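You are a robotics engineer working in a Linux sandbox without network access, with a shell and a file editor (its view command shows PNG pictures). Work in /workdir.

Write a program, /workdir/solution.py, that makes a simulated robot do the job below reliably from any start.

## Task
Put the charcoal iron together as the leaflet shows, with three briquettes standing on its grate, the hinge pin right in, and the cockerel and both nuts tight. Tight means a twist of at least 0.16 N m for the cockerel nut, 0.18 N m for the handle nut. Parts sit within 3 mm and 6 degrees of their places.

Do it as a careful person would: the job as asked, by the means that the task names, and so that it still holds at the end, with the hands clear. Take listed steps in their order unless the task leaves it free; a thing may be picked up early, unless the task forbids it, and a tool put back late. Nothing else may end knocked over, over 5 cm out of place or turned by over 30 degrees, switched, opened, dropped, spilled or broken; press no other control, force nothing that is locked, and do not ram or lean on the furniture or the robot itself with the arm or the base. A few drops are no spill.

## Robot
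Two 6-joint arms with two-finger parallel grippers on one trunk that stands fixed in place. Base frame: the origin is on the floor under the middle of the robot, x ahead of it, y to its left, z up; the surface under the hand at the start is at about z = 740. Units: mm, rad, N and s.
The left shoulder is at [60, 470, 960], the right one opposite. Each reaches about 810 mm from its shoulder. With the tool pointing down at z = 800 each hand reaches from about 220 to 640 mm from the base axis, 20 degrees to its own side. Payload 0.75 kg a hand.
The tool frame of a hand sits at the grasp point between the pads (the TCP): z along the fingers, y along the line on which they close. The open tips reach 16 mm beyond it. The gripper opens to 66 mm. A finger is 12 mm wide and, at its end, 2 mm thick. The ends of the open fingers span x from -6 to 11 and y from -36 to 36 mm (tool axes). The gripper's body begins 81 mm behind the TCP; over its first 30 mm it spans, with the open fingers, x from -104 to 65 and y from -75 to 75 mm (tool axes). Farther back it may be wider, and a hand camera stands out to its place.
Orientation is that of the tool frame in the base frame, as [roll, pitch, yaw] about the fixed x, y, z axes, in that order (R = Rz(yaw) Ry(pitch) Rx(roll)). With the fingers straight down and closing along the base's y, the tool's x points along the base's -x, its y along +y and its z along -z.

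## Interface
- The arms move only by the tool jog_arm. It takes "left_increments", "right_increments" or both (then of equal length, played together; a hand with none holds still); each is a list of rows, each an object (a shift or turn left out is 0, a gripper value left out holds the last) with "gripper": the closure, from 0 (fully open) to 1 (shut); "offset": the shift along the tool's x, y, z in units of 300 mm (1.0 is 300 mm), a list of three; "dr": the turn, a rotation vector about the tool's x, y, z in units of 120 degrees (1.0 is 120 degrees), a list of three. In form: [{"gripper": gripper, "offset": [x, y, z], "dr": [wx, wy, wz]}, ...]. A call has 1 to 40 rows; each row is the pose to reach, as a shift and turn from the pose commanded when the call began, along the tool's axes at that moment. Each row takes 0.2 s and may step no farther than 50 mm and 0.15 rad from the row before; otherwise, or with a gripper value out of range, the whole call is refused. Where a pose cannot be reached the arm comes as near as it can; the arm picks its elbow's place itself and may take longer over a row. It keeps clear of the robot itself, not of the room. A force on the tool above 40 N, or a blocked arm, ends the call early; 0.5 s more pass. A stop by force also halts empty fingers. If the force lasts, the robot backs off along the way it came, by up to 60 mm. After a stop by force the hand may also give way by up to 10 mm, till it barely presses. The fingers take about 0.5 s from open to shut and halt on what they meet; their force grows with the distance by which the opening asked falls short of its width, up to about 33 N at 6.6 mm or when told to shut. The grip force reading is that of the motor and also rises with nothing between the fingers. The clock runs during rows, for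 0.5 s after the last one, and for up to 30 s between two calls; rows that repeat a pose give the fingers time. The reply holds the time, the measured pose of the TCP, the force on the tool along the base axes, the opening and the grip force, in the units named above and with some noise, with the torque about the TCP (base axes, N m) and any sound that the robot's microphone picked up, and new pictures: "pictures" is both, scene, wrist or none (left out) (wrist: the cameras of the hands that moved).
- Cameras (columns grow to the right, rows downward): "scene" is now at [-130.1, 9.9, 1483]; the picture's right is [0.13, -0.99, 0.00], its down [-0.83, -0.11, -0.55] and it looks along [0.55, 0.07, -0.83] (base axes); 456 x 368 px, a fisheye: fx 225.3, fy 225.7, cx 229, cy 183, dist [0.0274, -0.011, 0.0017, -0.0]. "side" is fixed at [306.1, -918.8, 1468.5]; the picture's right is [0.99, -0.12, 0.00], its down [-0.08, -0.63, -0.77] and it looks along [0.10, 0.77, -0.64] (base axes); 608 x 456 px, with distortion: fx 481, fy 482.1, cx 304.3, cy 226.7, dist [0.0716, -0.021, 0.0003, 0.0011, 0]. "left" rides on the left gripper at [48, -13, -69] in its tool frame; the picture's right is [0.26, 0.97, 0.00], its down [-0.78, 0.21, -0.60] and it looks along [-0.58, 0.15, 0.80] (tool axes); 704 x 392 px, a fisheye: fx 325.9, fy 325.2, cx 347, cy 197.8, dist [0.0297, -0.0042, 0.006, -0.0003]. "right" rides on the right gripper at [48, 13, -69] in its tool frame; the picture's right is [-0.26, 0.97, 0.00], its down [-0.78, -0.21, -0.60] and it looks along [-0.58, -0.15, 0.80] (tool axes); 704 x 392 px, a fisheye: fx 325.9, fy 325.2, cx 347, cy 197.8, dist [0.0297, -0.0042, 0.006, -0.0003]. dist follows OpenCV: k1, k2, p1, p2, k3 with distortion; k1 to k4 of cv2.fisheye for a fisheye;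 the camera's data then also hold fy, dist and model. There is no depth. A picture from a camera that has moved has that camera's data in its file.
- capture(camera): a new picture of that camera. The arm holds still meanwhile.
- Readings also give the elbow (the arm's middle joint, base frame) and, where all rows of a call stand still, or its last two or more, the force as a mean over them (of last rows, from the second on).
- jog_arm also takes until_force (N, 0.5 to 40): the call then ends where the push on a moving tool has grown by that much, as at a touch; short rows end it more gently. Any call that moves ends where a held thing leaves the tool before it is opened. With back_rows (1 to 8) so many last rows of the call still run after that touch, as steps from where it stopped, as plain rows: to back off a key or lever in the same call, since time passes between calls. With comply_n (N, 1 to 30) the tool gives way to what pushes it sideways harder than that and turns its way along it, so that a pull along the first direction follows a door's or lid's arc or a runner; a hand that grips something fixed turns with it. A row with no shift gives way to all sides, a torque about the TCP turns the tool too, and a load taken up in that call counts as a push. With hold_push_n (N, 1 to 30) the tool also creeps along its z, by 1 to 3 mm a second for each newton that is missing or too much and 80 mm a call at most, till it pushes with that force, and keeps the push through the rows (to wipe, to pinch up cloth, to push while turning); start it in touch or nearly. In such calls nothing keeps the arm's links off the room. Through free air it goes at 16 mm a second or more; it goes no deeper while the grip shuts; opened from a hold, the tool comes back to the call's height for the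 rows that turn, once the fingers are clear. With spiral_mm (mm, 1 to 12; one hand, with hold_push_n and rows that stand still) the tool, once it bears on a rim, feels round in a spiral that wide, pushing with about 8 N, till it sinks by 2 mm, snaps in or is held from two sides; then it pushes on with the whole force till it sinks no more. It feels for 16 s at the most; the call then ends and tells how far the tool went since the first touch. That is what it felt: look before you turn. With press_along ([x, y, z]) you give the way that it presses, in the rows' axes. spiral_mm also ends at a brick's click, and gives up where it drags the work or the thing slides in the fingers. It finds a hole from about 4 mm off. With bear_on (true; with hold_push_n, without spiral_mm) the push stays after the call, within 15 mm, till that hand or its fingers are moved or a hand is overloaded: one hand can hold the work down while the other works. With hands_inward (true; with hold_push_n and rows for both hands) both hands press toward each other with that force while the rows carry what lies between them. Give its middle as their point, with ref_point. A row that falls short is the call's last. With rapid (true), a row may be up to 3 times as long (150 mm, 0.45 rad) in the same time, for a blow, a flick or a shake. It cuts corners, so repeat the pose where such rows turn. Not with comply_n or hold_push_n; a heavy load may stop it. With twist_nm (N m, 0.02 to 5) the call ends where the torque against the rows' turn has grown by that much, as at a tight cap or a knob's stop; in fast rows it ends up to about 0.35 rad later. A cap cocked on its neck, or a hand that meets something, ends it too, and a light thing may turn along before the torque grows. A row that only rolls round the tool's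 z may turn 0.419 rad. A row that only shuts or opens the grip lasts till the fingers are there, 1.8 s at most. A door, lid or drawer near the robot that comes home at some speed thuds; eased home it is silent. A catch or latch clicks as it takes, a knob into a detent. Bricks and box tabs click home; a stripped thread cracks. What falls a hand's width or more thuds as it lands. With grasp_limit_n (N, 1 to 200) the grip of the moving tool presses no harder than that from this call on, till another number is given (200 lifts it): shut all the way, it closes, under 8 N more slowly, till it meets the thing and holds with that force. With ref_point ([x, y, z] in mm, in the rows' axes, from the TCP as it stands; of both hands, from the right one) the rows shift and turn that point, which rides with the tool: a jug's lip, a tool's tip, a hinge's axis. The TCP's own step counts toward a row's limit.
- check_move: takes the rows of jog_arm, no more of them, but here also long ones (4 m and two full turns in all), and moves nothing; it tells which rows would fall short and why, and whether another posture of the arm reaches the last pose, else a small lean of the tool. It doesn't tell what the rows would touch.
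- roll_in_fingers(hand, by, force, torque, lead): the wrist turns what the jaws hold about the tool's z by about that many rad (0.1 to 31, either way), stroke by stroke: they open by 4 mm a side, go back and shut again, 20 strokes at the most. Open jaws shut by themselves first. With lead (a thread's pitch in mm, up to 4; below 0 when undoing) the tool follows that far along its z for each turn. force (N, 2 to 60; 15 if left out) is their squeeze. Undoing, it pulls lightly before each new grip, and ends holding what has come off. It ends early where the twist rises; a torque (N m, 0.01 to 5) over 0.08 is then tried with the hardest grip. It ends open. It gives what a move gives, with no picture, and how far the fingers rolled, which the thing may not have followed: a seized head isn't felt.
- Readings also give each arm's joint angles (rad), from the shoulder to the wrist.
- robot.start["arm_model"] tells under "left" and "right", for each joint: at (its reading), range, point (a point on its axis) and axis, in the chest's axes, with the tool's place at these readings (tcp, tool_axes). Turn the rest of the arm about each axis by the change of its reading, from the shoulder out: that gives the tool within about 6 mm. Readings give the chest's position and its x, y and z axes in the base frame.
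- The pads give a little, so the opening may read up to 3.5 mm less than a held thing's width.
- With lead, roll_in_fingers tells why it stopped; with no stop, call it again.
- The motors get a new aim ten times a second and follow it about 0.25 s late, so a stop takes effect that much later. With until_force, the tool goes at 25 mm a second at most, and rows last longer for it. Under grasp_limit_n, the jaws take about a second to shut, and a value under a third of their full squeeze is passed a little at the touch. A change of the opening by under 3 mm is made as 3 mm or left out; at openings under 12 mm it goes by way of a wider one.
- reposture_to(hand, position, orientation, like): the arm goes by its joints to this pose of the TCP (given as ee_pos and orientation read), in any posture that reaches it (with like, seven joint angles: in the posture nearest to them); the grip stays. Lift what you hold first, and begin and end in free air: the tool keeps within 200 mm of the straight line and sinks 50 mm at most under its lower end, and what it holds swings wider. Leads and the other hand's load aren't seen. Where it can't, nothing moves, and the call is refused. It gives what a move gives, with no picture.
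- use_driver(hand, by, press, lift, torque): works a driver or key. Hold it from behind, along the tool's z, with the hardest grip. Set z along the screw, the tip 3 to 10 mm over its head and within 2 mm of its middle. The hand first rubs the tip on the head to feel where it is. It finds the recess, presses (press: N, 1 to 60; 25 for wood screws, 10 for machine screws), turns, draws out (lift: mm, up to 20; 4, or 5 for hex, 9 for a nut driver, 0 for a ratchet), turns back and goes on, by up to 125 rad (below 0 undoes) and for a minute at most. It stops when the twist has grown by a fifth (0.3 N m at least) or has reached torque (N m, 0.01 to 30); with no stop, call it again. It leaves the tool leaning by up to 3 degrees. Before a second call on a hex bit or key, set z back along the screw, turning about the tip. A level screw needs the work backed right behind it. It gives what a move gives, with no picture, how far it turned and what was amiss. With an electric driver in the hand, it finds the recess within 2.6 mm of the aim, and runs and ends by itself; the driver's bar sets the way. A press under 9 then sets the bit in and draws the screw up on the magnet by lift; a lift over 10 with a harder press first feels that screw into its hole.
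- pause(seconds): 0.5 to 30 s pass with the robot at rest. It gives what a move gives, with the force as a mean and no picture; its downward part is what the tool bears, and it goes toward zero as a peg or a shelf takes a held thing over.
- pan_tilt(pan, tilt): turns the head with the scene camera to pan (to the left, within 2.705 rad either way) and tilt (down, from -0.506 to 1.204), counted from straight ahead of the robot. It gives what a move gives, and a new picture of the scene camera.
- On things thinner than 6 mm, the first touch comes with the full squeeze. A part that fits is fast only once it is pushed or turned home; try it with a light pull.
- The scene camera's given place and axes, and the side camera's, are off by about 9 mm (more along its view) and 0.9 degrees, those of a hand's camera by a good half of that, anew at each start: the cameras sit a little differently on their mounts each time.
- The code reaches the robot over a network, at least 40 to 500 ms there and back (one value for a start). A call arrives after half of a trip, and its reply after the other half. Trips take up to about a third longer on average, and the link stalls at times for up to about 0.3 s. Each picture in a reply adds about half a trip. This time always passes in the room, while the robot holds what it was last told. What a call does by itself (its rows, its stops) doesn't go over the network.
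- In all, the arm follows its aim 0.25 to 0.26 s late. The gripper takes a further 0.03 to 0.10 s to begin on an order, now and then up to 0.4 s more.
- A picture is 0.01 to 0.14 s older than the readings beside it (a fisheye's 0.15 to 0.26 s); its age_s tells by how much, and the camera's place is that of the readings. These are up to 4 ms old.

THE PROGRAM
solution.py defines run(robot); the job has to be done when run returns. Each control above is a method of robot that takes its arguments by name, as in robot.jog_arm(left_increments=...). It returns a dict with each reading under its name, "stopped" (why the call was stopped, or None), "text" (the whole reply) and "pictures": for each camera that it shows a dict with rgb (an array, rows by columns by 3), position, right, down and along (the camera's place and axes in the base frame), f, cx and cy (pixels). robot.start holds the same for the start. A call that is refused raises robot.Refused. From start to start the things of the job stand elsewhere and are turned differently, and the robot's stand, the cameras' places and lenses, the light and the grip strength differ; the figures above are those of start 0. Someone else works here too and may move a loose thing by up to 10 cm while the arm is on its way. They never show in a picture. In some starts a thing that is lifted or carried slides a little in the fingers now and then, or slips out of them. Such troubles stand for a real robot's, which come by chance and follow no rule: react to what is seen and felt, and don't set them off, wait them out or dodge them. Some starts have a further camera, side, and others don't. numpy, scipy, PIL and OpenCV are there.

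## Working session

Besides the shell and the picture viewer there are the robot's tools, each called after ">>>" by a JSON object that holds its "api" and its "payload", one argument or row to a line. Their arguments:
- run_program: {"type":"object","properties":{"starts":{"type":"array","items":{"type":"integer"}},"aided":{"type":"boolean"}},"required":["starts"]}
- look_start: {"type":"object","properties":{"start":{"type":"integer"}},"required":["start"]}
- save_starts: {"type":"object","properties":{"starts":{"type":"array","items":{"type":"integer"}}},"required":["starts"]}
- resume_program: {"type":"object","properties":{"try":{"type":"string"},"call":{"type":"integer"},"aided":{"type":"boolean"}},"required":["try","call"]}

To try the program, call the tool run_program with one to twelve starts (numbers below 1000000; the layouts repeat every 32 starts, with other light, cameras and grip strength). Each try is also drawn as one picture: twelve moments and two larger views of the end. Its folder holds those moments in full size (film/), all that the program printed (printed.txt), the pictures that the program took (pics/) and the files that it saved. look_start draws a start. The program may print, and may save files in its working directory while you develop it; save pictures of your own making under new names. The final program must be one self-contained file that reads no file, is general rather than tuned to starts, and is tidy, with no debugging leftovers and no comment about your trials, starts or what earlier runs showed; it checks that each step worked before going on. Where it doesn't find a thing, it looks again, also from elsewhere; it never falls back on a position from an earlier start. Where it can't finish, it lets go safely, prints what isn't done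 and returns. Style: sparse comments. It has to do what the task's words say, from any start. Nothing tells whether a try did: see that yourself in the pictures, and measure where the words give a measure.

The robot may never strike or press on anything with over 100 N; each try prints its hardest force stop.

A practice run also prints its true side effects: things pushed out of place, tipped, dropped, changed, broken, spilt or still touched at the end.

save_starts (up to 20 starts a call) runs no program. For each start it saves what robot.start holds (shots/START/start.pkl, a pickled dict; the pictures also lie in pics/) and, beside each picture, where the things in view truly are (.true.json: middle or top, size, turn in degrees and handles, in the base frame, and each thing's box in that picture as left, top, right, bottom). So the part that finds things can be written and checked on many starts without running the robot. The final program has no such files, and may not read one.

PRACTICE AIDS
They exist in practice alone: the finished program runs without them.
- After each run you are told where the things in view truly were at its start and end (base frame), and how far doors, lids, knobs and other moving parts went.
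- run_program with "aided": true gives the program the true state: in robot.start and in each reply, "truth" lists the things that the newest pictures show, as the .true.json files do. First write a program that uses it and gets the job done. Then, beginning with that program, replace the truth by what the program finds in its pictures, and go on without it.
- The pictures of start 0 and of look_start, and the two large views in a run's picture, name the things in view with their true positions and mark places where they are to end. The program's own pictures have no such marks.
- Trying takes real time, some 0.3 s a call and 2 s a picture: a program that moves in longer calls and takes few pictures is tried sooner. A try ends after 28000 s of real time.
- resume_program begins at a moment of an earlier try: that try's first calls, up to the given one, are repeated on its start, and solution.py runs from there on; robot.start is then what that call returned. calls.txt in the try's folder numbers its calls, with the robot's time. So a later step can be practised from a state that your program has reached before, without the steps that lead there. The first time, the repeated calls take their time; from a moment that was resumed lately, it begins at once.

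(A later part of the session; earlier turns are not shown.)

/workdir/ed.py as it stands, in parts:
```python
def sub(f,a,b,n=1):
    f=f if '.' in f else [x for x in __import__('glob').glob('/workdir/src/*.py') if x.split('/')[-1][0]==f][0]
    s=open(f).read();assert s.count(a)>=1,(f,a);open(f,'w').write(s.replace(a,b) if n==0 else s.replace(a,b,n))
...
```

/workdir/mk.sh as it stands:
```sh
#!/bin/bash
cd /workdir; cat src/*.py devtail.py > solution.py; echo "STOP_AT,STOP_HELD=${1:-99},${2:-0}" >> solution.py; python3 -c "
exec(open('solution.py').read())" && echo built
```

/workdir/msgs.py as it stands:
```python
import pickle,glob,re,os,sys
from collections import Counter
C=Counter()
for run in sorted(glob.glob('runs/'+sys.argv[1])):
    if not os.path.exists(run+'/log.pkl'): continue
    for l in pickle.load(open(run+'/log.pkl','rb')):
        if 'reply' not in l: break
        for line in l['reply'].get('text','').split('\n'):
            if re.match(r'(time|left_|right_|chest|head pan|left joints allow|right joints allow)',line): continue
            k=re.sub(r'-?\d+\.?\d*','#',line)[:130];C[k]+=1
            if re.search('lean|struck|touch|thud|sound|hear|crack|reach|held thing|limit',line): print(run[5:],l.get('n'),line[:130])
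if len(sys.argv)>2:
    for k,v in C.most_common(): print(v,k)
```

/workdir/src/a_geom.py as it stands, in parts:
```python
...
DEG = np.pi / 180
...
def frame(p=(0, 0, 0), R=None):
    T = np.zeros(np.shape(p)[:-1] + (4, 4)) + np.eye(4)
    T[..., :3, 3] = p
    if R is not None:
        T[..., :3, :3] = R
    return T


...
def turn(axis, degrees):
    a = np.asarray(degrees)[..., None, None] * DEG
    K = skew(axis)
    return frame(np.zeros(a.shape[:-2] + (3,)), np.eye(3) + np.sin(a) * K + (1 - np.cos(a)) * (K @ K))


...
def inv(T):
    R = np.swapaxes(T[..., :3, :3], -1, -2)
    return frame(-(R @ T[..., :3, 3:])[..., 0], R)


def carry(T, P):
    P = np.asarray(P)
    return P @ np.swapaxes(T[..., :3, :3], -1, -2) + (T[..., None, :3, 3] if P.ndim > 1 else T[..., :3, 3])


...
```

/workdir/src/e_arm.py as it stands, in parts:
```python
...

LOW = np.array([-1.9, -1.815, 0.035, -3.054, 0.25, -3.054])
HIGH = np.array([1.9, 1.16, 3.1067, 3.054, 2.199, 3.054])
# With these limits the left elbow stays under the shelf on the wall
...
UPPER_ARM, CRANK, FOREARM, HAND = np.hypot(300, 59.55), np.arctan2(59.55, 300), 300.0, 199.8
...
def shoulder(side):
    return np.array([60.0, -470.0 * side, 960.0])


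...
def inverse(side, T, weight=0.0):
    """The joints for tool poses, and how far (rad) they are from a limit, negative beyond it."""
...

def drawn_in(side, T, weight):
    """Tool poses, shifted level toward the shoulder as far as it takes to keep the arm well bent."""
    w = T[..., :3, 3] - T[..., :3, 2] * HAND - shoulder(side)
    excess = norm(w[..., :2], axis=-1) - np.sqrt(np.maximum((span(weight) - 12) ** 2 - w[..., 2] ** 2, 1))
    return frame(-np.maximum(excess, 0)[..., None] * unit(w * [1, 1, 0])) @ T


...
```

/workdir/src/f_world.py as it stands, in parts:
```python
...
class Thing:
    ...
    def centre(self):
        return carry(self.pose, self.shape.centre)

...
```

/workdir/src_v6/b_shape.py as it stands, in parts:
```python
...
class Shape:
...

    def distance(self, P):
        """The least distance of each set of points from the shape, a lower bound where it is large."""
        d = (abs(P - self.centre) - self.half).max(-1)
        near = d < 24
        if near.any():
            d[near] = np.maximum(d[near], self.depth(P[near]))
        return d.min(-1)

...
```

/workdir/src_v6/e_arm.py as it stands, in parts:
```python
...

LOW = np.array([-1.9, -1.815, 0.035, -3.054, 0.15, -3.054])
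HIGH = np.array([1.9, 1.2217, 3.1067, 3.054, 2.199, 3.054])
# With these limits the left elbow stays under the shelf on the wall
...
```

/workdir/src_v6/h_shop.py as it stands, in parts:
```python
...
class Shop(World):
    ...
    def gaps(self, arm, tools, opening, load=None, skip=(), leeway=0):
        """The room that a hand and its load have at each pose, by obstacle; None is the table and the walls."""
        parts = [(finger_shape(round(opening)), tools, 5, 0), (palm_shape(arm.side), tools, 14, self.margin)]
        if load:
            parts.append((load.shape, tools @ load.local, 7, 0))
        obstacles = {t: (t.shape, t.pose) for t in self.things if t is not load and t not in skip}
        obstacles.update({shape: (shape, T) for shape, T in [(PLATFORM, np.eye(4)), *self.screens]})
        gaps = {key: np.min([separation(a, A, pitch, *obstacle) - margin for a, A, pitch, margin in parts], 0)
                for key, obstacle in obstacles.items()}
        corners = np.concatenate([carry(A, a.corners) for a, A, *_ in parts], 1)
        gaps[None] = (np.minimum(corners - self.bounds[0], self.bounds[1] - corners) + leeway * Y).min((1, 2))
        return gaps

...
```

```bash
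cd /workdir && python3 - <<'E'
from ed import *
sub('e','-3.054, 0.25, -3.054','-3.054, 0.15, -3.054')
sub('e','[1.9, 1.16, 3.1067','[1.9, 1.2217, 3.1067')
sub('e','def drawn_in(','''def forearm(side, T):
    """Points along the forearm's axis for tool poses."""
    q = inverse(side, T)[0] / DEG
    elbow = carry(frame(shoulder(side)) @ turn(Z, side * q[:, 0]) @ turn(Y, q[:, 1]), [59.55, 0, 300])
    return np.linspace(carry(T, -HAND * Z), elbow, 20, axis=1)


def drawn_in(''')
sub('b','''    def distance(self, P):''','''    def distance(self, P, within=24):''')
sub('b','near = d < 24','near = d < within')
sub('h','''        corners = np.concatenate([carry(A''','''        limb = forearm(arm.side, tools)
        for thing in self.things:
            if thing in gaps and thing.centre[2] + thing.shape.radius > limb[..., 2].min() - 60:
                gaps[thing] = np.minimum(gaps[thing], thing.shape.distance(carry(inv(thing.pose), limb), 60) - 35)
        corners = np.concatenate([carry(A''')
sub('h','The room that a hand and its load have','The room that a hand, its load and its forearm have')
E
diff src_v6/e_arm.py src/e_arm.py; export OMP_NUM_THREADS=1; (python3 dry.py 6,12 2 v | cut -c1-900) & (python3 dry.py 20,30 2 v | cut -c1-900); wait
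```

```text
8c8
< STOOPED = np.array([-1.9, 0.04, 0.035, -3.054, 0.15, -3.054])
---
> STOOPED = np.r_[LOW[0], 0.04, LOW[2:]]
45a46,52
> 
> 
> def forearm(side, T):
>     """Points along the forearm's axis for tool poses."""
>     q = inverse(side, T)[0] / DEG
>     elbow = carry(frame(shoulder(side)) @ turn(Z, side * q[:, 0]) @ turn(Y, q[:, 1]), [59.55, 0, 300])
>     return np.linspace(carry(T, -HAND * Z), elbow, 20, axis=1)
20 OK sim1511 calls628 cpu59 {'put handle': 1, 'drag': 3, 'put shutter': 1, 'put briquette': 1, 'put short sleeve': 2, 'watch': 1, 'put cockerel': 3, 'put long sleeve': 3, 'put nut': 2} [('hin', 192, 40)]
    handl:l15 l15 | handl:l15 l15 | D446,79,22 | D440,142,45 | shutt:r0 r0 r35 r55 | shutt:r0 r0 r35 r55 | shutt:r35 r55 | shutt:r35 r55 | grate:l15 l15 | grate:l15 l15 | briqu:l0 l0 | briqu:l0 l0 | briqu:l0 l0 | briqu:l0 l0 | briqu:l30 l30 l0 l0 | briqu:l30 l30 l0 l0 | briqu:l0 l0 | briqu:l0 l0 | lid:l0 l0 | lid:l0 l0 | short:r15 r15 | short:r15 r15 | D390,44,54 | hinge:r0 r15 | hinge:r0 r15 | cocke:r25 r25 r40 r60 r25 r25 l0 l0 | cocke:r25 r25 r40 r60 r25 r25 l0 l0 | cocke:r40 r60 r25 r25 l0 l0 | cocke:r40 r60 r25 r25 l0 l0 | cocke:r25 r25 l0 l0 | cocke:r25 r25 l0 l0 | cocke:l0 l0 | cocke:l0 l0 | short:r0 r0 | short:r0 r0 | short:r45 r45 l0 l0 | short:r45 r45 l0 l0 | short:l0 l0 | short:l0 l0 | shiel:NONE | lost | RAKE | shiel:r40 r40 | shiel:r40 r40 | long :r0 r0 r45 r45 r15 r15 | long :r0 r0 r45 r45 r15 r15 | long :r45 r45 r15 r15 | long :r45 r45 r15 r15 | long :r15 r15 | long :r15 r
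30 OK sim1350 calls567 cpu50 {'put handle': 1, 'drag': 3, 'put shutter': 1, 'put briquette': 1, 'put long sleeve': 2, 'watch': 1, 'put cockerel': 2, 'put short sleeve': 1, 'put nut': 2} [('hin', 176, 38)]
    handl:l0 l0 | handl:l0 l0 | D466,127,80 | D431,154,33 | shutt:r0 r0 r45 r45 | shutt:r0 r0 r45 r45 | shutt:r45 r45 | shutt:r45 r45 | grate:l15 l15 | grate:l15 l15 | briqu:l0 l0 | briqu:l0 l0 | briqu:l0 l0 | briqu:l0 l0 | briqu:l15 l15 l0 l0 | briqu:l15 l15 l0 l0 | briqu:l0 l0 | briqu:l0 l0 | lid:l0 l0 | lid:l0 l0 | long :r0 r0 | long :r0 r0 | D364,57,45 | hinge:r0 r15 | hinge:r0 r15 | cocke:r40 r60 l25 l25 l0 l0 | cocke:r40 r60 l25 l25 l0 l0 | cocke:l25 l25 l0 l0 | cocke:l25 l25 l0 l0 | cocke:l0 l0 | cocke:l0 l0 | short:r15 r15 | short:r15 r15 | short:r30 r30 l15 l15 | short:r30 r30 l15 l15 | short:l15 l15 | short:l15 l15 | shiel:r15 r15 | shiel:r15 r15 | long :r0 r0 | long :r0 r0 | long :r30 r30 l15 l15 | long :r30 r30 l15 l15 | long :l15 l15 | long :l15 l15 | handl:l0 l0 | handl:l0 l0 | nut:r0 r0 | nut:r0 r0 | nut:r30 r30 l15 l15 l0 l0 | nut:r30 r30 l15 l15 l0 l0 | nut:l15 l15 l0 l0
6 OK sim1351 calls571 cpu58 {'put lid': 1, 'put handle': 1, 'drag': 4, 'put briquette': 2, 'put long sleeve': 2, 'watch': 1, 'put cockerel': 2, 'put nut': 1} [('hin', 200, 45)]
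    lid:l0 l0 | lid:l0 l0 | handl:l15 l15 | handl:l15 l15 | D459,134,158 | D398,127,79 | shutt:r35 r55 | shutt:r35 r55 | grate:l0 l0 | grate:l0 l0 | briqu:l15 l15 | briqu:l15 l15 | briqu:l30 l30 l0 l0 | briqu:l30 l30 l0 l0 | briqu:l0 l0 | briqu:l0 l0 | briqu:l30 l30 l0 l0 | briqu:l30 l30 l0 l0 | briqu:l0 l0 | briqu:l0 l0 | lid:l0 l0 | lid:l0 l0 | long :r0 r0 | long :r0 r0 | D369,3,78 | D379,-3,77 | hinge:r0 r15 | hinge:r0 r15 | cocke:r0 r0 r48 r52 l0 l0 | cocke:r0 r0 r48 r52 l0 l0 | cocke:r48 r52 l0 l0 | cocke:r48 r52 l0 l0 | cocke:l0 l0 | cocke:l0 l0 | short:r15 r15 | short:r15 r15 | short:r15 r15 | short:r15 r15 | shiel:NONE | lost | RAKE | shiel:r15 r15 | shiel:r15 r15 | long :r0 r0 | long :r0 r0 | long :r45 r45 r15 r15 | long :r45 r45 r15 r15 | long :r15 r15 | long :r15 r15 | handl:l15 l15 | handl:l15 l15 | nut:r0 r0 | nut:r0 r0 | nut:r42 r42 l0 l0 | nut:r42 r42 l0 l0 | nut:l0 l0 | n
12 OK sim1389 calls592 cpu67 {'put short sleeve': 2, 'drag': 5, 'put briquette': 3, 'put handle': 1, 'put long sleeve': 2, 'watch': 1, 'put cockerel': 2} [('hin', 200, 36)]
    short:r15 r15 | short:r15 r15 | D469,101,84 | D416,130,86 | shutt:r35 r55 | shutt:r35 r55 | grate:l0 l0 | grate:l0 l0 | briqu:l30 l30 l0 l0 | briqu:l30 l30 l0 l0 | briqu:l0 l0 | briqu:l0 l0 | briqu:l15 l15 l0 l0 | briqu:l15 l15 l0 l0 | briqu:l0 l0 | briqu:l0 l0 | briqu:l30 l30 l0 l0 | briqu:l30 l30 l0 l0 | briqu:l0 l0 | briqu:l0 l0 | lid:l0 l0 | lid:l0 l0 | handl:r30 r30 | handl:r30 r30 | long :r0 r0 | long :r0 r0 | short:r0 r0 | short:r0 r0 | long :r0 r0 | long :r0 r0 | D366,2,83 | D359,-53,84 | D370,-65,86 | hinge:r0 r15 | hinge:r0 r15 | cocke:r10 r0 r40 r60 l0 l0 | cocke:r10 r0 r40 r60 l0 l0 | cocke:r40 r60 l0 l0 | cocke:r40 r60 l0 l0 | cocke:l0 l0 | cocke:l0 l0 | short:r15 r15 | short:r15 r15 | short:r15 r15 |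 short:r15 r15 | shiel:NONE | lost | RAKE | shiel:r15 r15 | shiel:r15 r15 | long :r0 r0 | long :r0 r0 | long :r15 r15 | long :r15 r15 | handl:r0 r0 | handl:r0 r0 | nut:r0 r0
```

```bash
cd /workdir && cp -r src src_v7 && ./mk.sh 99 0 && (export OMP_NUM_THREADS=1; nohup nice -n 19 python3 dry.py 0,1,2,3,4,5,7,8,9,10,11,13,14,15,16,17,18,19,21,22,23,24,25,26,27,28,29,31 3 > dry_all.txt 2>&1 &) ; sleep 2
```

```text
built
```

>>> {"api": "run_program", "payload": {
  "starts": [134,148,158,159]
}}

```text
start 134: the program ran to its end; ended at 1957 s after 822 calls; force stops 0; side effects: none; picture: runs/030_start134/film.png
truly, at the start (base frame, mm): charcoal iron body middle [539.0, 22.0, 787.0], turned -136.0 degrees; air shutter middle [466.0, -464.0, 746.0], turned -46.0 degrees; fire grate middle [536.0, 349.0, 768.0], turned -78.0 degrees; charcoal briquette middle [723.0, 388.0, 762.0], turned 15.0 degrees; charcoal briquette middle [691.0, 259.0, 762.0], turned -97.0 degrees; charcoal briquette middle [584.0, 216.0, 762.0], turned 47.0 degrees; iron lid middle [388.0, 314.0, 792.0], turned -94.0 degrees; hinge pin middle [481.0, -320.0, 756.0], turned -90.0 degrees; heat shield middle [653.0, -241.0, 759.0], turned -91.0 degrees; wooden handle middle [355.0, 83.0, 752.0], turned -112.0 degrees; short sleeve middle [579.0, -164.0, 750.0], turned -154.0 degrees; long sleeve middle [356.0, -116.0, 759.0], turned -25.0 degrees; short sleeve middle [579.0, -240.0, 750.0], turned 153.0 degrees; long sleeve middle [786.0, -346.0, 759.0], turned 141.0 degrees; cockerel nut middle [433.0, -199.0, 757.0], turned 46.0 degrees; handle nut middle [627.0, -479.0, 747.0], turned 13.0 degrees
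truly, at the end (base frame, mm): charcoal iron body middle [433.0, 81.0, 787.0], turned 54.0 degrees; air shutter middle [370.0, -5.0, 779.0], turned 54.0 degrees; fire grate middle [425.0, 69.0, 780.0], turned 54.0 degrees; charcoal briquette middle [397.0, 29.0, 783.0], turned 173.0 degrees; charcoal briquette middle [425.0, 67.0, 783.0], turned -126.0 degrees; charcoal briquette middle [452.0, 104.0, 783.0], turned -127.0 degrees; iron lid middle [432.0, 82.0, 870.0], turned 54.0 degrees; hinge pin middle [374.0, -14.0, 825.0], turned 54.0 degrees; heat shield middle [646.0, -235.0, 759.0], turned -128.0 degrees; wooden handle middle [403.0, 364.0, 752.0], turned 150.0 degrees; short sleeve middle [392.0, 25.0, 831.0], turned 121.0 degrees; long sleeve middle [495.0, -446.0, 759.0], turned -79.0 degrees; short sleeve middle [456.0, 114.0, 831.0], turned 163.0 degrees; long sleeve middle [786.0, -346.0, 759.0], turned 141.0 degrees; cockerel nut middle [486.0, 154.0, 848.0], turned 39.0 degrees; handle nut middle [627.0, -479.0, 747.0], turned 13.0 degrees
375 943s Trying again: the cockerel seems to have moved
379 958s Trying again: the cockerel seems to have moved
554 1329s Trying again: there is no room to grip the shield
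555 1332s Trying again: no way was found to bring the shield to its seat
556 1335s Trying again: no way was found to bring the shield to its seat
589 1416s Trying again: no way was found to bring the shield to its seat
609 1471s Trying again: no way was found to bring the shield to its seat
629 1526s Trying again: no way was found to bring the shield to its seat
704 1699s Trying again: no way was found to bring the shield to its seat
820 1949s Trying again: the lid is not where it was
GAVE UP
fitted 10 calls 822 t 1956.6 cpu 200

start 148: the program ran to its end; ended at 1719 s after 704 calls; force stops 0; side effects: none; picture: runs/030_start148/film.png
truly, at the start (base frame, mm): charcoal iron body middle [571.0, 57.0, 787.0], turned -28.0 degrees; air shutter middle [312.0, -38.0, 746.0], turned -162.0 degrees; fire grate middle [521.0, 459.0, 768.0], turned -75.0 degrees; charcoal briquette middle [706.0, 471.0, 762.0], turned -42.0 degrees; charcoal briquette middle [629.0, 403.0, 762.0], turned -178.0 degrees; charcoal briquette middle [578.0, 263.0, 762.0], turned -140.0 degrees; iron lid middle [373.0, 310.0, 792.0], turned -87.0 degrees; hinge pin middle [484.0, -302.0, 756.0], turned -90.0 degrees; heat shield middle [662.0, -152.0, 759.0], turned -61.0 degrees; wooden handle middle [366.0, 100.0, 752.0], turned -114.0 degrees; short sleeve middle [409.0, -49.0, 750.0], turned 114.0 degrees; long sleeve middle [337.0, -279.0, 747.0], turned -90.0 degrees; short sleeve middle [321.0, -190.0, 750.0], turned -32.0 degrees; long sleeve middle [576.0, -443.0, 759.0], turned -108.0 degrees; cockerel nut middle [323.0, -441.0, 749.0], turned -75.0 degrees; handle nut middle [476.0, -494.0, 747.0], turned -126.0 degrees
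truly, at the end (base frame, mm): charcoal iron body middle [393.0, 41.0, 787.0], turned 87.0 degrees; air shutter middle [387.0, -65.0, 779.0], turned 87.0 degrees; fire grate middle [393.0, 29.0, 780.0], turned 87.0 degrees; charcoal briquette middle [389.0, -23.0, 783.0], turned 87.0 degrees; charcoal briquette middle [392.0, 25.0, 783.0], turned 27.0 degrees; charcoal briquette middle [394.0, 73.0, 783.0], turned -33.0 degrees; iron lid middle [392.0, 42.0, 870.0], turned 87.0 degrees; hinge pin middle [393.0, -71.0, 825.0], turned 87.0 degrees; heat shield middle [548.0, -121.0, 747.0], turned 55.0 degrees; wooden handle middle [547.0, 334.0, 752.0], turned 1.0 degrees; short sleeve middle [394.0, 82.0, 831.0], turned 68.0 degrees; long sleeve middle [337.0, -279.0, 747.0], turned -90.0 degrees; short sleeve middle [388.0, -28.0, 831.0], turned -10.0 degrees; long sleeve middle [576.0, -443.0, 759.0], turned -108.0 degrees; cockerel nut middle [398.0, 132.0, 848.0], turned 73.0 degrees; handle nut middle [476.0, -494.0, 747.0], turned -126.0 degrees
30 135s Trying again: the handle seems to have moved
172 474s Trying again: the left arm was halted: stopped in row 5 (left hand): the held thing left the tool; the commanded pose is now the measured one
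397 996s Trying again: the right arm was halted: stopped in row 4 (right hand): the held thing left the tool; the commanded pose is now the measured one
424 1081s Trying again: the cockerel seems to have moved
588 1414s Trying again: the left arm was halted: stopped in row 4 (left hand): the held thing left the tool; the commanded pose is now the measured one
689 1676s Trying again: no way was found to bring the shield to its seat
698 1701s Trying again: the right arm was halted: stopped in row 22 (right hand): the held thing left the tool; the commanded pose is now the measured one
702 1711s Trying again: the shield is out of reach
702 1711s Trying again: the shield is out of reach
702 1711s Trying again: the shield is out of reach
702 1711s Trying again: the shield is out of reach
702 1711s Trying again: the shield is out of reach
702 1711s Trying again: the shield is out of reach
GAVE UP
fitted 10 calls 704 t 1719.3 cpu 187

start 158: the program ran to its end; ended at 1861 s after 473 calls; force stops 0; side effects: none; picture: runs/030_start158/film.png
truly, at the start (base frame, mm): charcoal iron body middle [569.0, 59.0, 787.0], turned 104.0 degrees; air shutter middle [399.0, -50.0, 751.0], turned -63.0 degrees; fire grate middle [479.0, 400.0, 768.0], turned -90.0 degrees; charcoal briquette middle [690.0, 455.0, 762.0], turned 2.0 degrees; charcoal briquette middle [582.0, 356.0, 762.0], turned 90.0 degrees; charcoal briquette middle [562.0, 260.0, 762.0], turned -91.0 degrees; iron lid middle [351.0, 329.0, 792.0], turned -87.0 degrees; hinge pin middle [431.0, -270.0, 756.0], turned -90.0 degrees; heat shield middle [554.0, -226.0, 759.0], turned -100.0 degrees; wooden handle middle [391.0, 118.0, 752.0], turned 157.0 degrees; short sleeve middle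 [271.0, -272.0, 750.0], turned 53.0 degrees; long sleeve middle [319.0, -31.0, 759.0], turned 172.0 degrees; short sleeve middle [463.0, -319.0, 758.0], turned -49.0 degrees; long sleeve middle [699.0, -289.0, 759.0], turned -49.0 degrees; cockerel nut middle [395.0, -390.0, 749.0], turned 0.0 degrees; handle nut middle [582.0, -407.0, 747.0], turned -80.0 degrees
truly, at the end (base frame, mm): charcoal iron body middle [413.0, 155.0, 787.0], turned 71.0 degrees; air shutter middle [377.0, 54.0, 779.0], turned 71.0 degrees; fire grate middle [479.0, 400.0, 768.0], turned -90.0 degrees; charcoal briquette middle [690.0, 455.0, 762.0], turned 2.0 degrees; charcoal briquette middle [582.0, 356.0, 762.0], turned 90.0 degrees; charcoal briquette middle [562.0, 260.0, 762.0], turned -91.0 degrees; iron lid middle [351.0, 329.0, 792.0], turned -87.0 degrees; hinge pin middle [431.0, -270.0, 756.0], turned -90.0 degrees; heat shield middle [554.0, -226.0, 759.0], turned -100.0 degrees; wooden handle middle [498.0, 537.0, 752.0], turned -150.0 degrees; short sleeve middle [271.0, -272.0, 750.0], turned 53.0 degrees; long sleeve middle [319.0, -31.0, 759.0], turned 172.0 degrees; short sleeve middle [463.0, -319.0, 758.0], turned -48.0 degrees; long sleeve middle [699.0, -289.0, 759.0], turned -49.0 degrees; cockerel nut middle [395.0, -390.0, 749.0], turned 0.0 degrees; handle nut middle [582.0, -407.0, 747.0], turned -80.0 degrees
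178 617s Trying again: the grate was not found
219 793s Trying again: the grate was not found
261 968s Trying again: the grate was not found
303 1146s Trying again: the grate was not found
345 1322s Trying again: the grate was not found
387 1499s Trying again: the grate was not found
429 1675s Trying again: the grate was not found
471 1850s Trying again: the grate was not found
GAVE UP
fitted 1 calls 473 t 1860.7 cpu 202

start 159: the program ran to its end; ended at 1905 s after 848 calls; force stops 0; side effects: none; picture: runs/030_start159/film.png
truly, at the start (base frame, mm): charcoal iron body middle [519.0, 27.0, 787.0], turned -166.0 degrees; air shutter middle [464.0, -281.0, 752.0], turned 175.0 degrees; fire grate middle [448.0, 465.0, 768.0], turned -112.0 degrees; charcoal briquette middle [682.0, 430.0, 762.0], turned 112.0 degrees; charcoal briquette middle [630.0, 187.0, 762.0], turned 82.0 degrees; charcoal briquette middle [438.0, 199.0, 762.0], turned 31.0 degrees; iron lid middle [313.0, 202.0, 792.0], turned -88.0 degrees; hinge pin middle [404.0, -403.0, 756.0], turned -95.0 degrees; heat shield middle [639.0, -230.0, 759.0], turned -104.0 degrees; wooden handle middle [281.0, -56.0, 752.0], turned 99.0 degrees; short sleeve middle [419.0, -552.0, 750.0], turned -103.0 degrees; long sleeve middle [397.0, -82.0, 759.0], turned -5.0 degrees; short sleeve middle [397.0, -453.0, 758.0], turned 98.0 degrees; long sleeve middle [434.0, -115.0, 759.0], turned -146.0 degrees; cockerel nut middle [355.0, -335.0, 757.0], turned 39.0 degrees; handle nut middle [558.0, -420.0, 747.0], turned -161.0 degrees
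truly, at the end (base frame, mm): charcoal iron body middle [319.0, -53.0, 787.0], turned 96.0 degrees; air shutter middle [331.0, -159.0, 779.0], turned 96.0 degrees; fire grate middle [321.0, -67.0, 780.0], turned 96.0 degrees; charcoal briquette middle [326.0, -116.0, 783.0], turned 36.0 degrees; charcoal briquette middle [322.0, -68.0, 783.0], turned 96.0 degrees; charcoal briquette middle [317.0, -22.0, 783.0], turned 156.0 degrees; iron lid middle [320.0, -53.0, 870.0], turned 96.0 degrees; hinge pin middle [338.0, -165.0, 825.0], turned 96.0 degrees; heat shield middle [321.0, -67.0, 842.0], turned 96.0 degrees; wooden handle middle [321.0, -67.0, 893.0], turned -84.0 degrees; short sleeve middle [315.0, -12.0, 831.0], turned 113.0 degrees; long sleeve middle [316.0, -13.0, 862.0], turned 17.0 degrees; short sleeve middle [327.0, -122.0, 831.0], turned 149.0 degrees; long sleeve middle [327.0, -122.0, 862.0], turned -107.0 degrees; cockerel nut middle [309.0, 36.0, 848.0], turned -179.0 degrees; handle nut middle [316.0, -13.0, 912.0], turned 10.0 degrees
FINISHED
fitted 16 calls 848 t 1904.6 cpu 150
```

```bash
cd /workdir; cat dry_all.txt | cut -c1-150; python3 msgs.py '030_*'; sed -n '/^5[34][0-9] /,$p' runs/030_start134/trace.txt | cut -c1-220 | head -120
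```

```text
0 OK sim1268 calls557 cpu66 {'put grate': 1, 'put lid': 1, 'put short sleeve': 2, 'drag': 5, 'put shutter': 1, 'put briquette': 1, 'put handle': 1, 'w
   LIMIT left -0.03 cockerel
1 OK sim1296 calls563 cpu57 {'put handle': 2, 'put lid': 1, 'drag': 6, 'put shutter': 1, 'put briquette': 1, 'put long sleeve': 1, 'put cockerel': 2} 
2 OK sim1240 calls535 cpu126 {'put lid': 1, 'put handle': 2, 'drag': 4, 'put shutter': 1, 'put briquette': 1, 'put short sleeve': 1, 'watch': 1, 'put 
3 OK sim1418 calls585 cpu82 {'put handle': 1, 'drag': 3, 'put long sleeve': 3, 'watch': 1, 'put cockerel': 3, 'put short sleeve': 2, 'put nut': 2} [('
4 OK sim1197 calls517 cpu65 {'put short sleeve': 2, 'put handle': 1, 'put lid': 1, 'drag': 5, 'put briquette': 1, 'watch': 1, 'put cockerel': 1} [('hi
5 OK sim1188 calls508 cpu41 {'put handle': 1, 'drag': 3, 'put shutter': 1, 'put briquette': 3, 'watch': 1, 'put cockerel': 1, 'put nut': 1} [('hin', 2
7 OK sim1124 calls481 cpu42 {'put handle': 1, 'drag': 3, 'put shutter': 1, 'put briquette': 1, 'put long sleeve': 1, 'watch': 1, 'put cockerel': 1} [(
8 OK sim1323 calls573 cpu53 {'put shutter': 2, 'put handle': 1, 'drag': 3, 'put briquette': 1, 'put short sleeve': 3, 'put long sleeve': 1, 'watch': 1
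9 OK sim1284 calls553 cpu52 {'put lid': 1, 'drag': 4, 'put shutter': 2, 'put briquette': 1, 'put handle': 1, 'put short sleeve': 1, 'put cockerel': 2,
10 OK sim1245 calls547 cpu65 {'put handle': 2, 'put shutter': 1, 'put lid': 1, 'drag': 4, 'put briquette': 1, 'put long sleeve': 2, 'watch': 1, 'put c
11 OK sim1186 calls499 cpu45 {'put short sleeve': 1, 'drag': 4, 'watch': 1, 'put cockerel': 2, 'put long sleeve': 1, 'put nut': 1} [('hin', 192, 41)]
13 OK sim1400 calls602 cpu48 {'put lid': 1, 'put handle': 1, 'drag': 3, 'put shutter': 1, 'put briquette': 2, 'put short sleeve': 2, 'watch': 1, 'put 
14 OK sim1441 calls604 cpu55 {'put short sleeve': 4, 'put long sleeve': 1, 'drag': 3, 'put briquette': 1, 'watch': 1, 'put cockerel': 3, 'put handle':
15 OK sim1246 calls520 cpu38 {'put handle': 1, 'drag': 5, 'put briquette': 1, 'watch': 1, 'put cockerel': 1, 'put long sleeve': 1, 'put nut': 1} [('hi
16 OK sim1152 calls501 cpu45 {'put grate': 1, 'put lid': 1, 'put handle': 1, 'drag': 4, 'put briquette': 2, 'watch': 1, 'put cockerel': 1} [('hin', 20
   LIMIT left -0.03 nut
17 OK sim1335 calls565 cpu78 {'put handle': 1, 'drag': 8, 'put shutter': 1, 'put briquette': 1, 'watch': 1, 'put cockerel': 1, 'put long sleeve': 1, '
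18 OK sim1200 calls519 cpu43 {'put lid': 1, 'put handle': 2, 'drag': 4, 'put briquette': 2, 'put cockerel': 2} 
19 OK sim1159 calls503 cpu38 {'put lid': 1, 'drag': 6, 'put shutter': 1, 'watch': 1, 'put cockerel': 2, 'put handle': 1} [('hin', 152, 58)]
21 OK sim1191 calls504 cpu44 {'put short sleeve': 1, 'put handle': 1, 'put lid': 1, 'drag': 3, 'put briquette': 2, 'watch': 1, 'put cockerel': 1} [('h
   LIMIT left -0.03 cockerel
22 OK sim1469 calls631 cpu63 {'put handle': 1, 'put short sleeve': 3, 'put lid': 1, 'drag': 5, 'put shutter': 1, 'put briquette': 1, 'watch': 1, 'put 
23 OK sim1221 calls522 cpu48 {'put briquette': 2, 'put lid': 1, 'put handle': 1, 'drag': 4, 'put short sleeve': 1, 'put cockerel': 1, 'put nut': 1} 
24 OK sim1321 calls559 cpu48 {'put lid': 1, 'drag': 5, 'put shutter': 1, 'put briquette': 2, 'put short sleeve': 2, 'watch': 1, 'put cockerel': 1, 'pu
25 OK sim1243 calls546 cpu65 {'put grate': 1, 'put lid': 1, 'put short sleeve': 2, 'drag': 4, 'put briquette': 2, 'put handle': 1, 'watch': 1, 'put co
26 OK sim1413 calls601 cpu53 {'put long sleeve': 1, 'put lid': 1, 'put handle': 1, 'drag': 5, 'put shutter': 1, 'put briquette': 2, 'watch': 1, 'put c
27 OK sim1365 calls570 cpu49 {'put handle': 1, 'put short sleeve': 1, 'put shutter': 1, 'drag': 3, 'put briquette': 1, 'put long sleeve': 2, 'watch': 
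28 OK sim1235 calls533 cpu45 {'put handle': 2, 'put lid': 1, 'drag': 5, 'put briquette': 2, 'watch': 1, 'put cockerel': 2} [('hin', 176, 35)]
29 OK sim1126 calls492 cpu44 {'put handle': 1, 'drag': 5, 'put briquette': 1, 'put short sleeve': 1, 'watch': 1, 'put cockerel': 2} [('hin', 208, 41)]
31 OK sim1183 calls517 cpu49 {'put lid': 1, 'drag': 6, 'put briquette': 2, 'put handle': 1, 'put long sleeve': 1, 'watch': 1, 'put cockerel': 1} [('hi
030_start148 172 stopped in row 5 (left hand): the held thing left the tool; the commanded pose is now the measured one
030_start148 397 stopped in row 4 (right hand): the held thing left the tool; the commanded pose is now the measured one
030_start148 588 stopped in row 4 (left hand): the held thing left the tool; the commanded pose is now the measured one
030_start148 698 stopped in row 22 (right hand): the held thing left the tool; the commanded pose is now the measured one
530 1271s look r lid:0.65/0.49[ 0.  -0.1 -1.1][ 2.4  0.1 -0.1] short sleeve:0.35/0.75[-0.4  0.4 -1.8][-0.4 -1.5 -0.5]
531 1273s look r lid:0.65/0.49[-0.2  0.3 -0.4][ 1.4 -0.  -0.1] short sleeve:-
532 1274s look r lid:0.67/0.48[-0.  -0.3 -0.2][1.2 0.1 0.1] short sleeve:-
533 1276s approach r gap14.0 F[ 8. 14.  0.] [-0.4  0.8  0.7]
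534 1277s slide r gap14.0 F[4. 8. 2.] 94.5 [0.6 1.1 6.3] -6.3
535 1279s slide r gap14.0 F[-4. -6. -1.] 90.5 [0.7 1.  2.3] -2.3
536 1280s slide r gap14.0 F[0. 0. 4.] 62.3 [-0.5 -0.4 -1.2] 1.2
537 1282s slide r gap14.0 F[1. 1. 2.] 34.2 [-0.3 -0.  -0.7] 0.7
538 1283s slide r gap14.0 F[ 1. -1.  3.] 6.0 [-0.5  0.1 -0.7] 0.7
541 1289s == CK 9 cpu148
542 1290s look r short sleeve:0.43/0.80[ 2.  -0.7 -6.7][-1.2 -2.9  1.7]
542 1290s seated short sleeve[368.  44. 831.] [-0.2  0.2 -0.2] [ 0. -0.  0.] score0.43 n82 share0.80
542 1290s == CK 10 cpu148
542 1290s plan shield[ 651. -244.  759.] NONE
545 1304s look r shield:0.67/0.47[ 0.8 -0.3  0.1][-0.1  1.   0.1]
550 1313s lost shield[ 651. -244.  759.]
550 1313s == CK 10 cpu149
552 1321s identify missing []
552 1321s plan shield[ 644. -239.  759.] r16@[ 644. -239.] r15@[366. -11.]
553 1327s look r shield:0.93/0.98[-0.1 -0.5  0.2][ 0.2  0.2 -0.2]
554 1329s look r shield:0.81/0.94[ 0.1 -0.7  0.4][-0.7  0.6 -0.1]
554 1329s !! Trying again: there is no room to grip the shield
554 1329s == CK 10 cpu150
554 1329s plan shield[ 644. -239.  759.] NONE
555 1332s look r shield:0.92/1.00[-0.2  0.  -0.1][-0.1 -0.2 -0. ]
555 1332s !! Trying again: no way was found to bring the shield to its seat
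555 1332s == CK 10 cpu151
555 1332s plan shield[ 644. -239.  759.] NONE
556 1335s look r shield:0.92/1.00[-0.3  0.3 -0. ][ 0.3 -0.1  0. ]
556 1335s !! Trying again: no way was found to bring the shield to its seat
556 1335s == CK 10 cpu152
556 1335s drags [366.  -0.]87 r[69. -0.]n2->[346.  22.]87c0 l[69. -0.]n3->[360.  65.]87c0
557 1341s look r lid:0.71/0.62[ 0.5  0.3 -0.2][-0.  -0.3 -0.7]
558 1343s look r lid:0.76/0.39[-0.2 -0.2 -0.4][ 0.1  0.1 -0.3]
559 1345s look r lid:0.75/0.33[ 0.1 -0.   0.2][0.1 0.1 0. ]
561 1348s reached r gap28.0 F[-5. -8.  1.] [0.4 0.9 1.6]
562 1349s close r gap17.8 F[-4. -6.  3.] w17.8
563 1350s drag r gap17.8 F[ -8. -23.   4.] [-20.2  21.    1.9] [ 0.  -1.8  1.1] None
564 1352s drag r gap17.8 F[ -2. -19.   1.] [-32.   22.6   1.9] [-0.6 -1.2  3.8] None
568 1360s look r lid:0.69/0.45[ 0.4 -0.  -0.1][ 0.  -0.1  0.9]
569 1363s look r lid:0.72/0.98[-0.2  0.2 -0.5][-0.1 -0.3 -0.1]
569 1363s dragged [358.  20.]82 hand [359.  19.]82 plan [346.  22.]87
569 1363s == CK 10 cpu154
569 1363s drags [358.  20.]82 l[69. -0.]n3->[364.  65.]82c0
573 1377s look l lid:0.73/0.59[-0.1  0.5  0.3][ 0.1 -0.   0. ]
574 1379s look l lid:0.73/0.35[-0.2  0.2  0.1][ 0.2  0.  -0. ]
575 1381s look l lid:0.59/0.29[ 0.2 -0.   0.5][ 0.1  0.1 -0.1]
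577 1384s reached l gap28.0 F[-3.  5.  1.] [ 0.5 -1.3  2.4]
578 1385s close l gap17.8 F[-6. 10.  0.] w17.8
579 1387s drag l gap17.8 F[  7. -21.  -7.] [15.8 12.6  3.2] [ 0.1 -0.3  2.1] None
580 1388s drag l gap17.8 F[  4. -21.  -7.] [31.6 23.8  3.3] [ 0.6 -0.9  2.7] None
584 1396s look l lid:0.46/0.45[ 0.4  0.4 -0.1][ 0.1 -0.1  0.4]
585 1400s look l lid:0.51/0.97[-0.1  0.1 -0.7][-0.1 -0.6 -0.1]
585 1400s dragged [368.  67.]81 hand [366.  68.]80 plan [364.  65.]82
585 1400s == CK 10 cpu156
585 1400s drags [368.  67.]81
585 1400s == CK 10 cpu156
585 1400s plan shield[ 644. -239.  759.] NONE
589 1416s look r shield:0.89/0.78[0.3 0.2 0.3][-0.2 -0.   0.1]
589 1416s !! Trying again: no way was found to bring the shield to its seat
589 1416s == CK 10 cpu157
589 1416s drags [368.  67.]81 l[69. -0.]n6->[383. 156.]81c0
593 1431s look l lid:0.46/0.60[0.1 0.4 0. ][-0.  -0.1  0.2]
594 1434s look l lid:0.48/0.36[ 0.   0.1 -0.2][-0.  -0.2  0.1]
595 1435s look l lid:0.66/0.29[ 0.4 -0.1  0.4][0.1 0.1 0.1]
597 1438s reached l gap27.6 F[1. 0. 1.] [ 0.2 -0.9  3.1]
598 1439s close l gap17.8 F[-4.  8. -1.] w17.8
599 1442s drag l gap17.8 F[  5. -18.  -7.] [17.9 20.   3.5] [ 0.3 -0.6  3. ] None
600 1444s drag l gap17.8 F[ -2. -13.  -6.] [22.  23.4  3.3] [ 0.8 -0.9  2.5] None
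604 1451s look l lid:0.64/0.46[ 0.2  0.4 -0.1][ 0.  -0.1  0.3]
605 1455s look l lid:0.81/0.98[ 0.2 -0.3 -0.9][ 0.1 -0.3  0.1]
605 1455s dragged [380. 151.]78 hand [379. 151.]78 plan [383. 156.]81
605 1455s == CK 10 cpu161
605 1455s drags [380. 151.]78
605 1455s == CK 10 cpu161
605 1455s plan shield[ 644. -239.  759.] NONE
609 1471s look r shield:0.91/0.78[-0.1  0.1  0.1][-0.3 -0.   0.1]
609 1471s !! Trying again: no way was found to bring the shield to its seat
609 1471s == CK 10 cpu162
609 1471s drags [380. 151.]78 l[69. -0.]n8->[409.  32.]68c0
613 1486s look l lid:0.81/0.60[-0.1  0.2 -0.5][ 0.1 -0.1 -0.1]
614 1488s look l lid:0.68/0.36[0.1 0.5 0.1][ 0.1  0.2 -0.1]
615 1490s look l lid:0.59/0.28[ 0.4 -0.   0.6][ 0.1  0.3 -0.1]
617 1493s reached l gap27.6 F[ 1. -1.  4.] [-1.   0.7  0.2]
618 1494s close l gap17.8 F[-2.  2.  6.] w17.8
619 1498s drag l gap17.8 F[-9. 19.  2.] [-20.  -19.    0.1] [ 0.3  0.7 -3.6] None
620 1500s drag l gap17.8 F[-4. 20.  2.] [-38.8 -32.2   0.1] [ 0.1  1.3 -4.2] None
624 1508s look l lid:0.53/0.45[ 0.2  0.4 -0.1][ 0.1 -0.1  0. ]
625 1511s look l lid:0.80/0.94[ 0.2  0.1 -0.7][ 0.1 -0.   0. ]
625 1511s dragged [411.  32.]71 hand [412.  33.]71 plan [409.  32.]68
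625 1511s == CK 10 cpu166
625 1511s drags [411.  32.]71
625 1511s == CK 10 cpu166
625 1511s plan shield[ 644. -239.  759.] NONE
629 1526s look r shield:0.89/0.79[0.3 0.1 0.3][-0.2 -0.1 -0. ]
629 1526s !! Trying again: no way was found to bring the shield to its seat
629 1526s == CK 10 cpu167
629 1526s drags [411.  32.]71 l[69. -0.]n7->[452. 129.]62c0
633 1542s look l lid:0.69/0.59[ 0.2  0.3 -0.5][-0.  -0.3 -0. ]
634 1544s look l lid:0.46/0.34[-0.3  0.4 -0.4][ 0.2 -0.1  0.2]
635 1546s look l lid:0.71/0.28[ 0.3 -0.1  0.5][0.2 0.3 0.1]
637 1549s reached l gap27.6 F[ 2. -2.  2.] [ 0.5 -0.8  1.4]
638 1550s close l gap17.8 F[-0.  0.  6.] w17.8
639 1554s drag l gap17.8 F[  2. -16.  -2.] [29.7 30.2  1.6] [ 0.2 -1.1  3.2] None
639 1554s drag l gap17.8 F[  2. -16.  -2.] [29.7 30.2  1.6] [ 0.2 -1.1  3.2] None
642 1559s look l lid:0.74/0.45[0.4 0.3 0.2][ 0.2 -0.   0.3]
643 1563s look l lid:0.67/0.97[ 0.3  0.3 -0. ][ 0.1  0.  -0.1]
643 1563s dragged [423.  96.]59 hand [422.  96.]59 plan [452. 129.]62
643 1563s == CK 10 cpu170
643 1563s drags [423.  96.]59 l[69. -0.]n3->[455. 128.]59c0
644 1567s look l lid:0.82/0.60[-0.2  0.2 -0.5][ 0.  -0.1  0. ]
645 1569s look l lid:0.58/0.35[ 0.2  0.2 -0.3][ 0.  -0.1  0.1]
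646 1571s look l lid:0.56/0.29[ 0.3 -0.1  0.2][-0.   0.2 -0.1]
648 1574s reached l gap27.6 F[ 2. -2.  2.] [-0.3 -0.6  2. ]
649 1575s close l gap17.8 F[-2.  3.  5.] w17.8
650 1577s drag l gap17.8 F[-10.  -4.   1.] [32.3 30.3  2.2] [ 0.5 -1.5  1.1] None
650 1577s drag l gap17.8 F[-10.  -4.   1.] [32.3 30.3  2.2] [ 0.5 -1.5  1.1] None
653 1583s look l lid:0.47/0.44[0.5 0.2 0.2][0.1 0.  0.3]
654 1586s look l lid:0.83/0.98[ 0.2  0.  -0.4][ 0.  -0.1 -0. ]
654 1586s dragged [423.  96.]59 hand [421.  96.]58 plan [455. 128.]59
```

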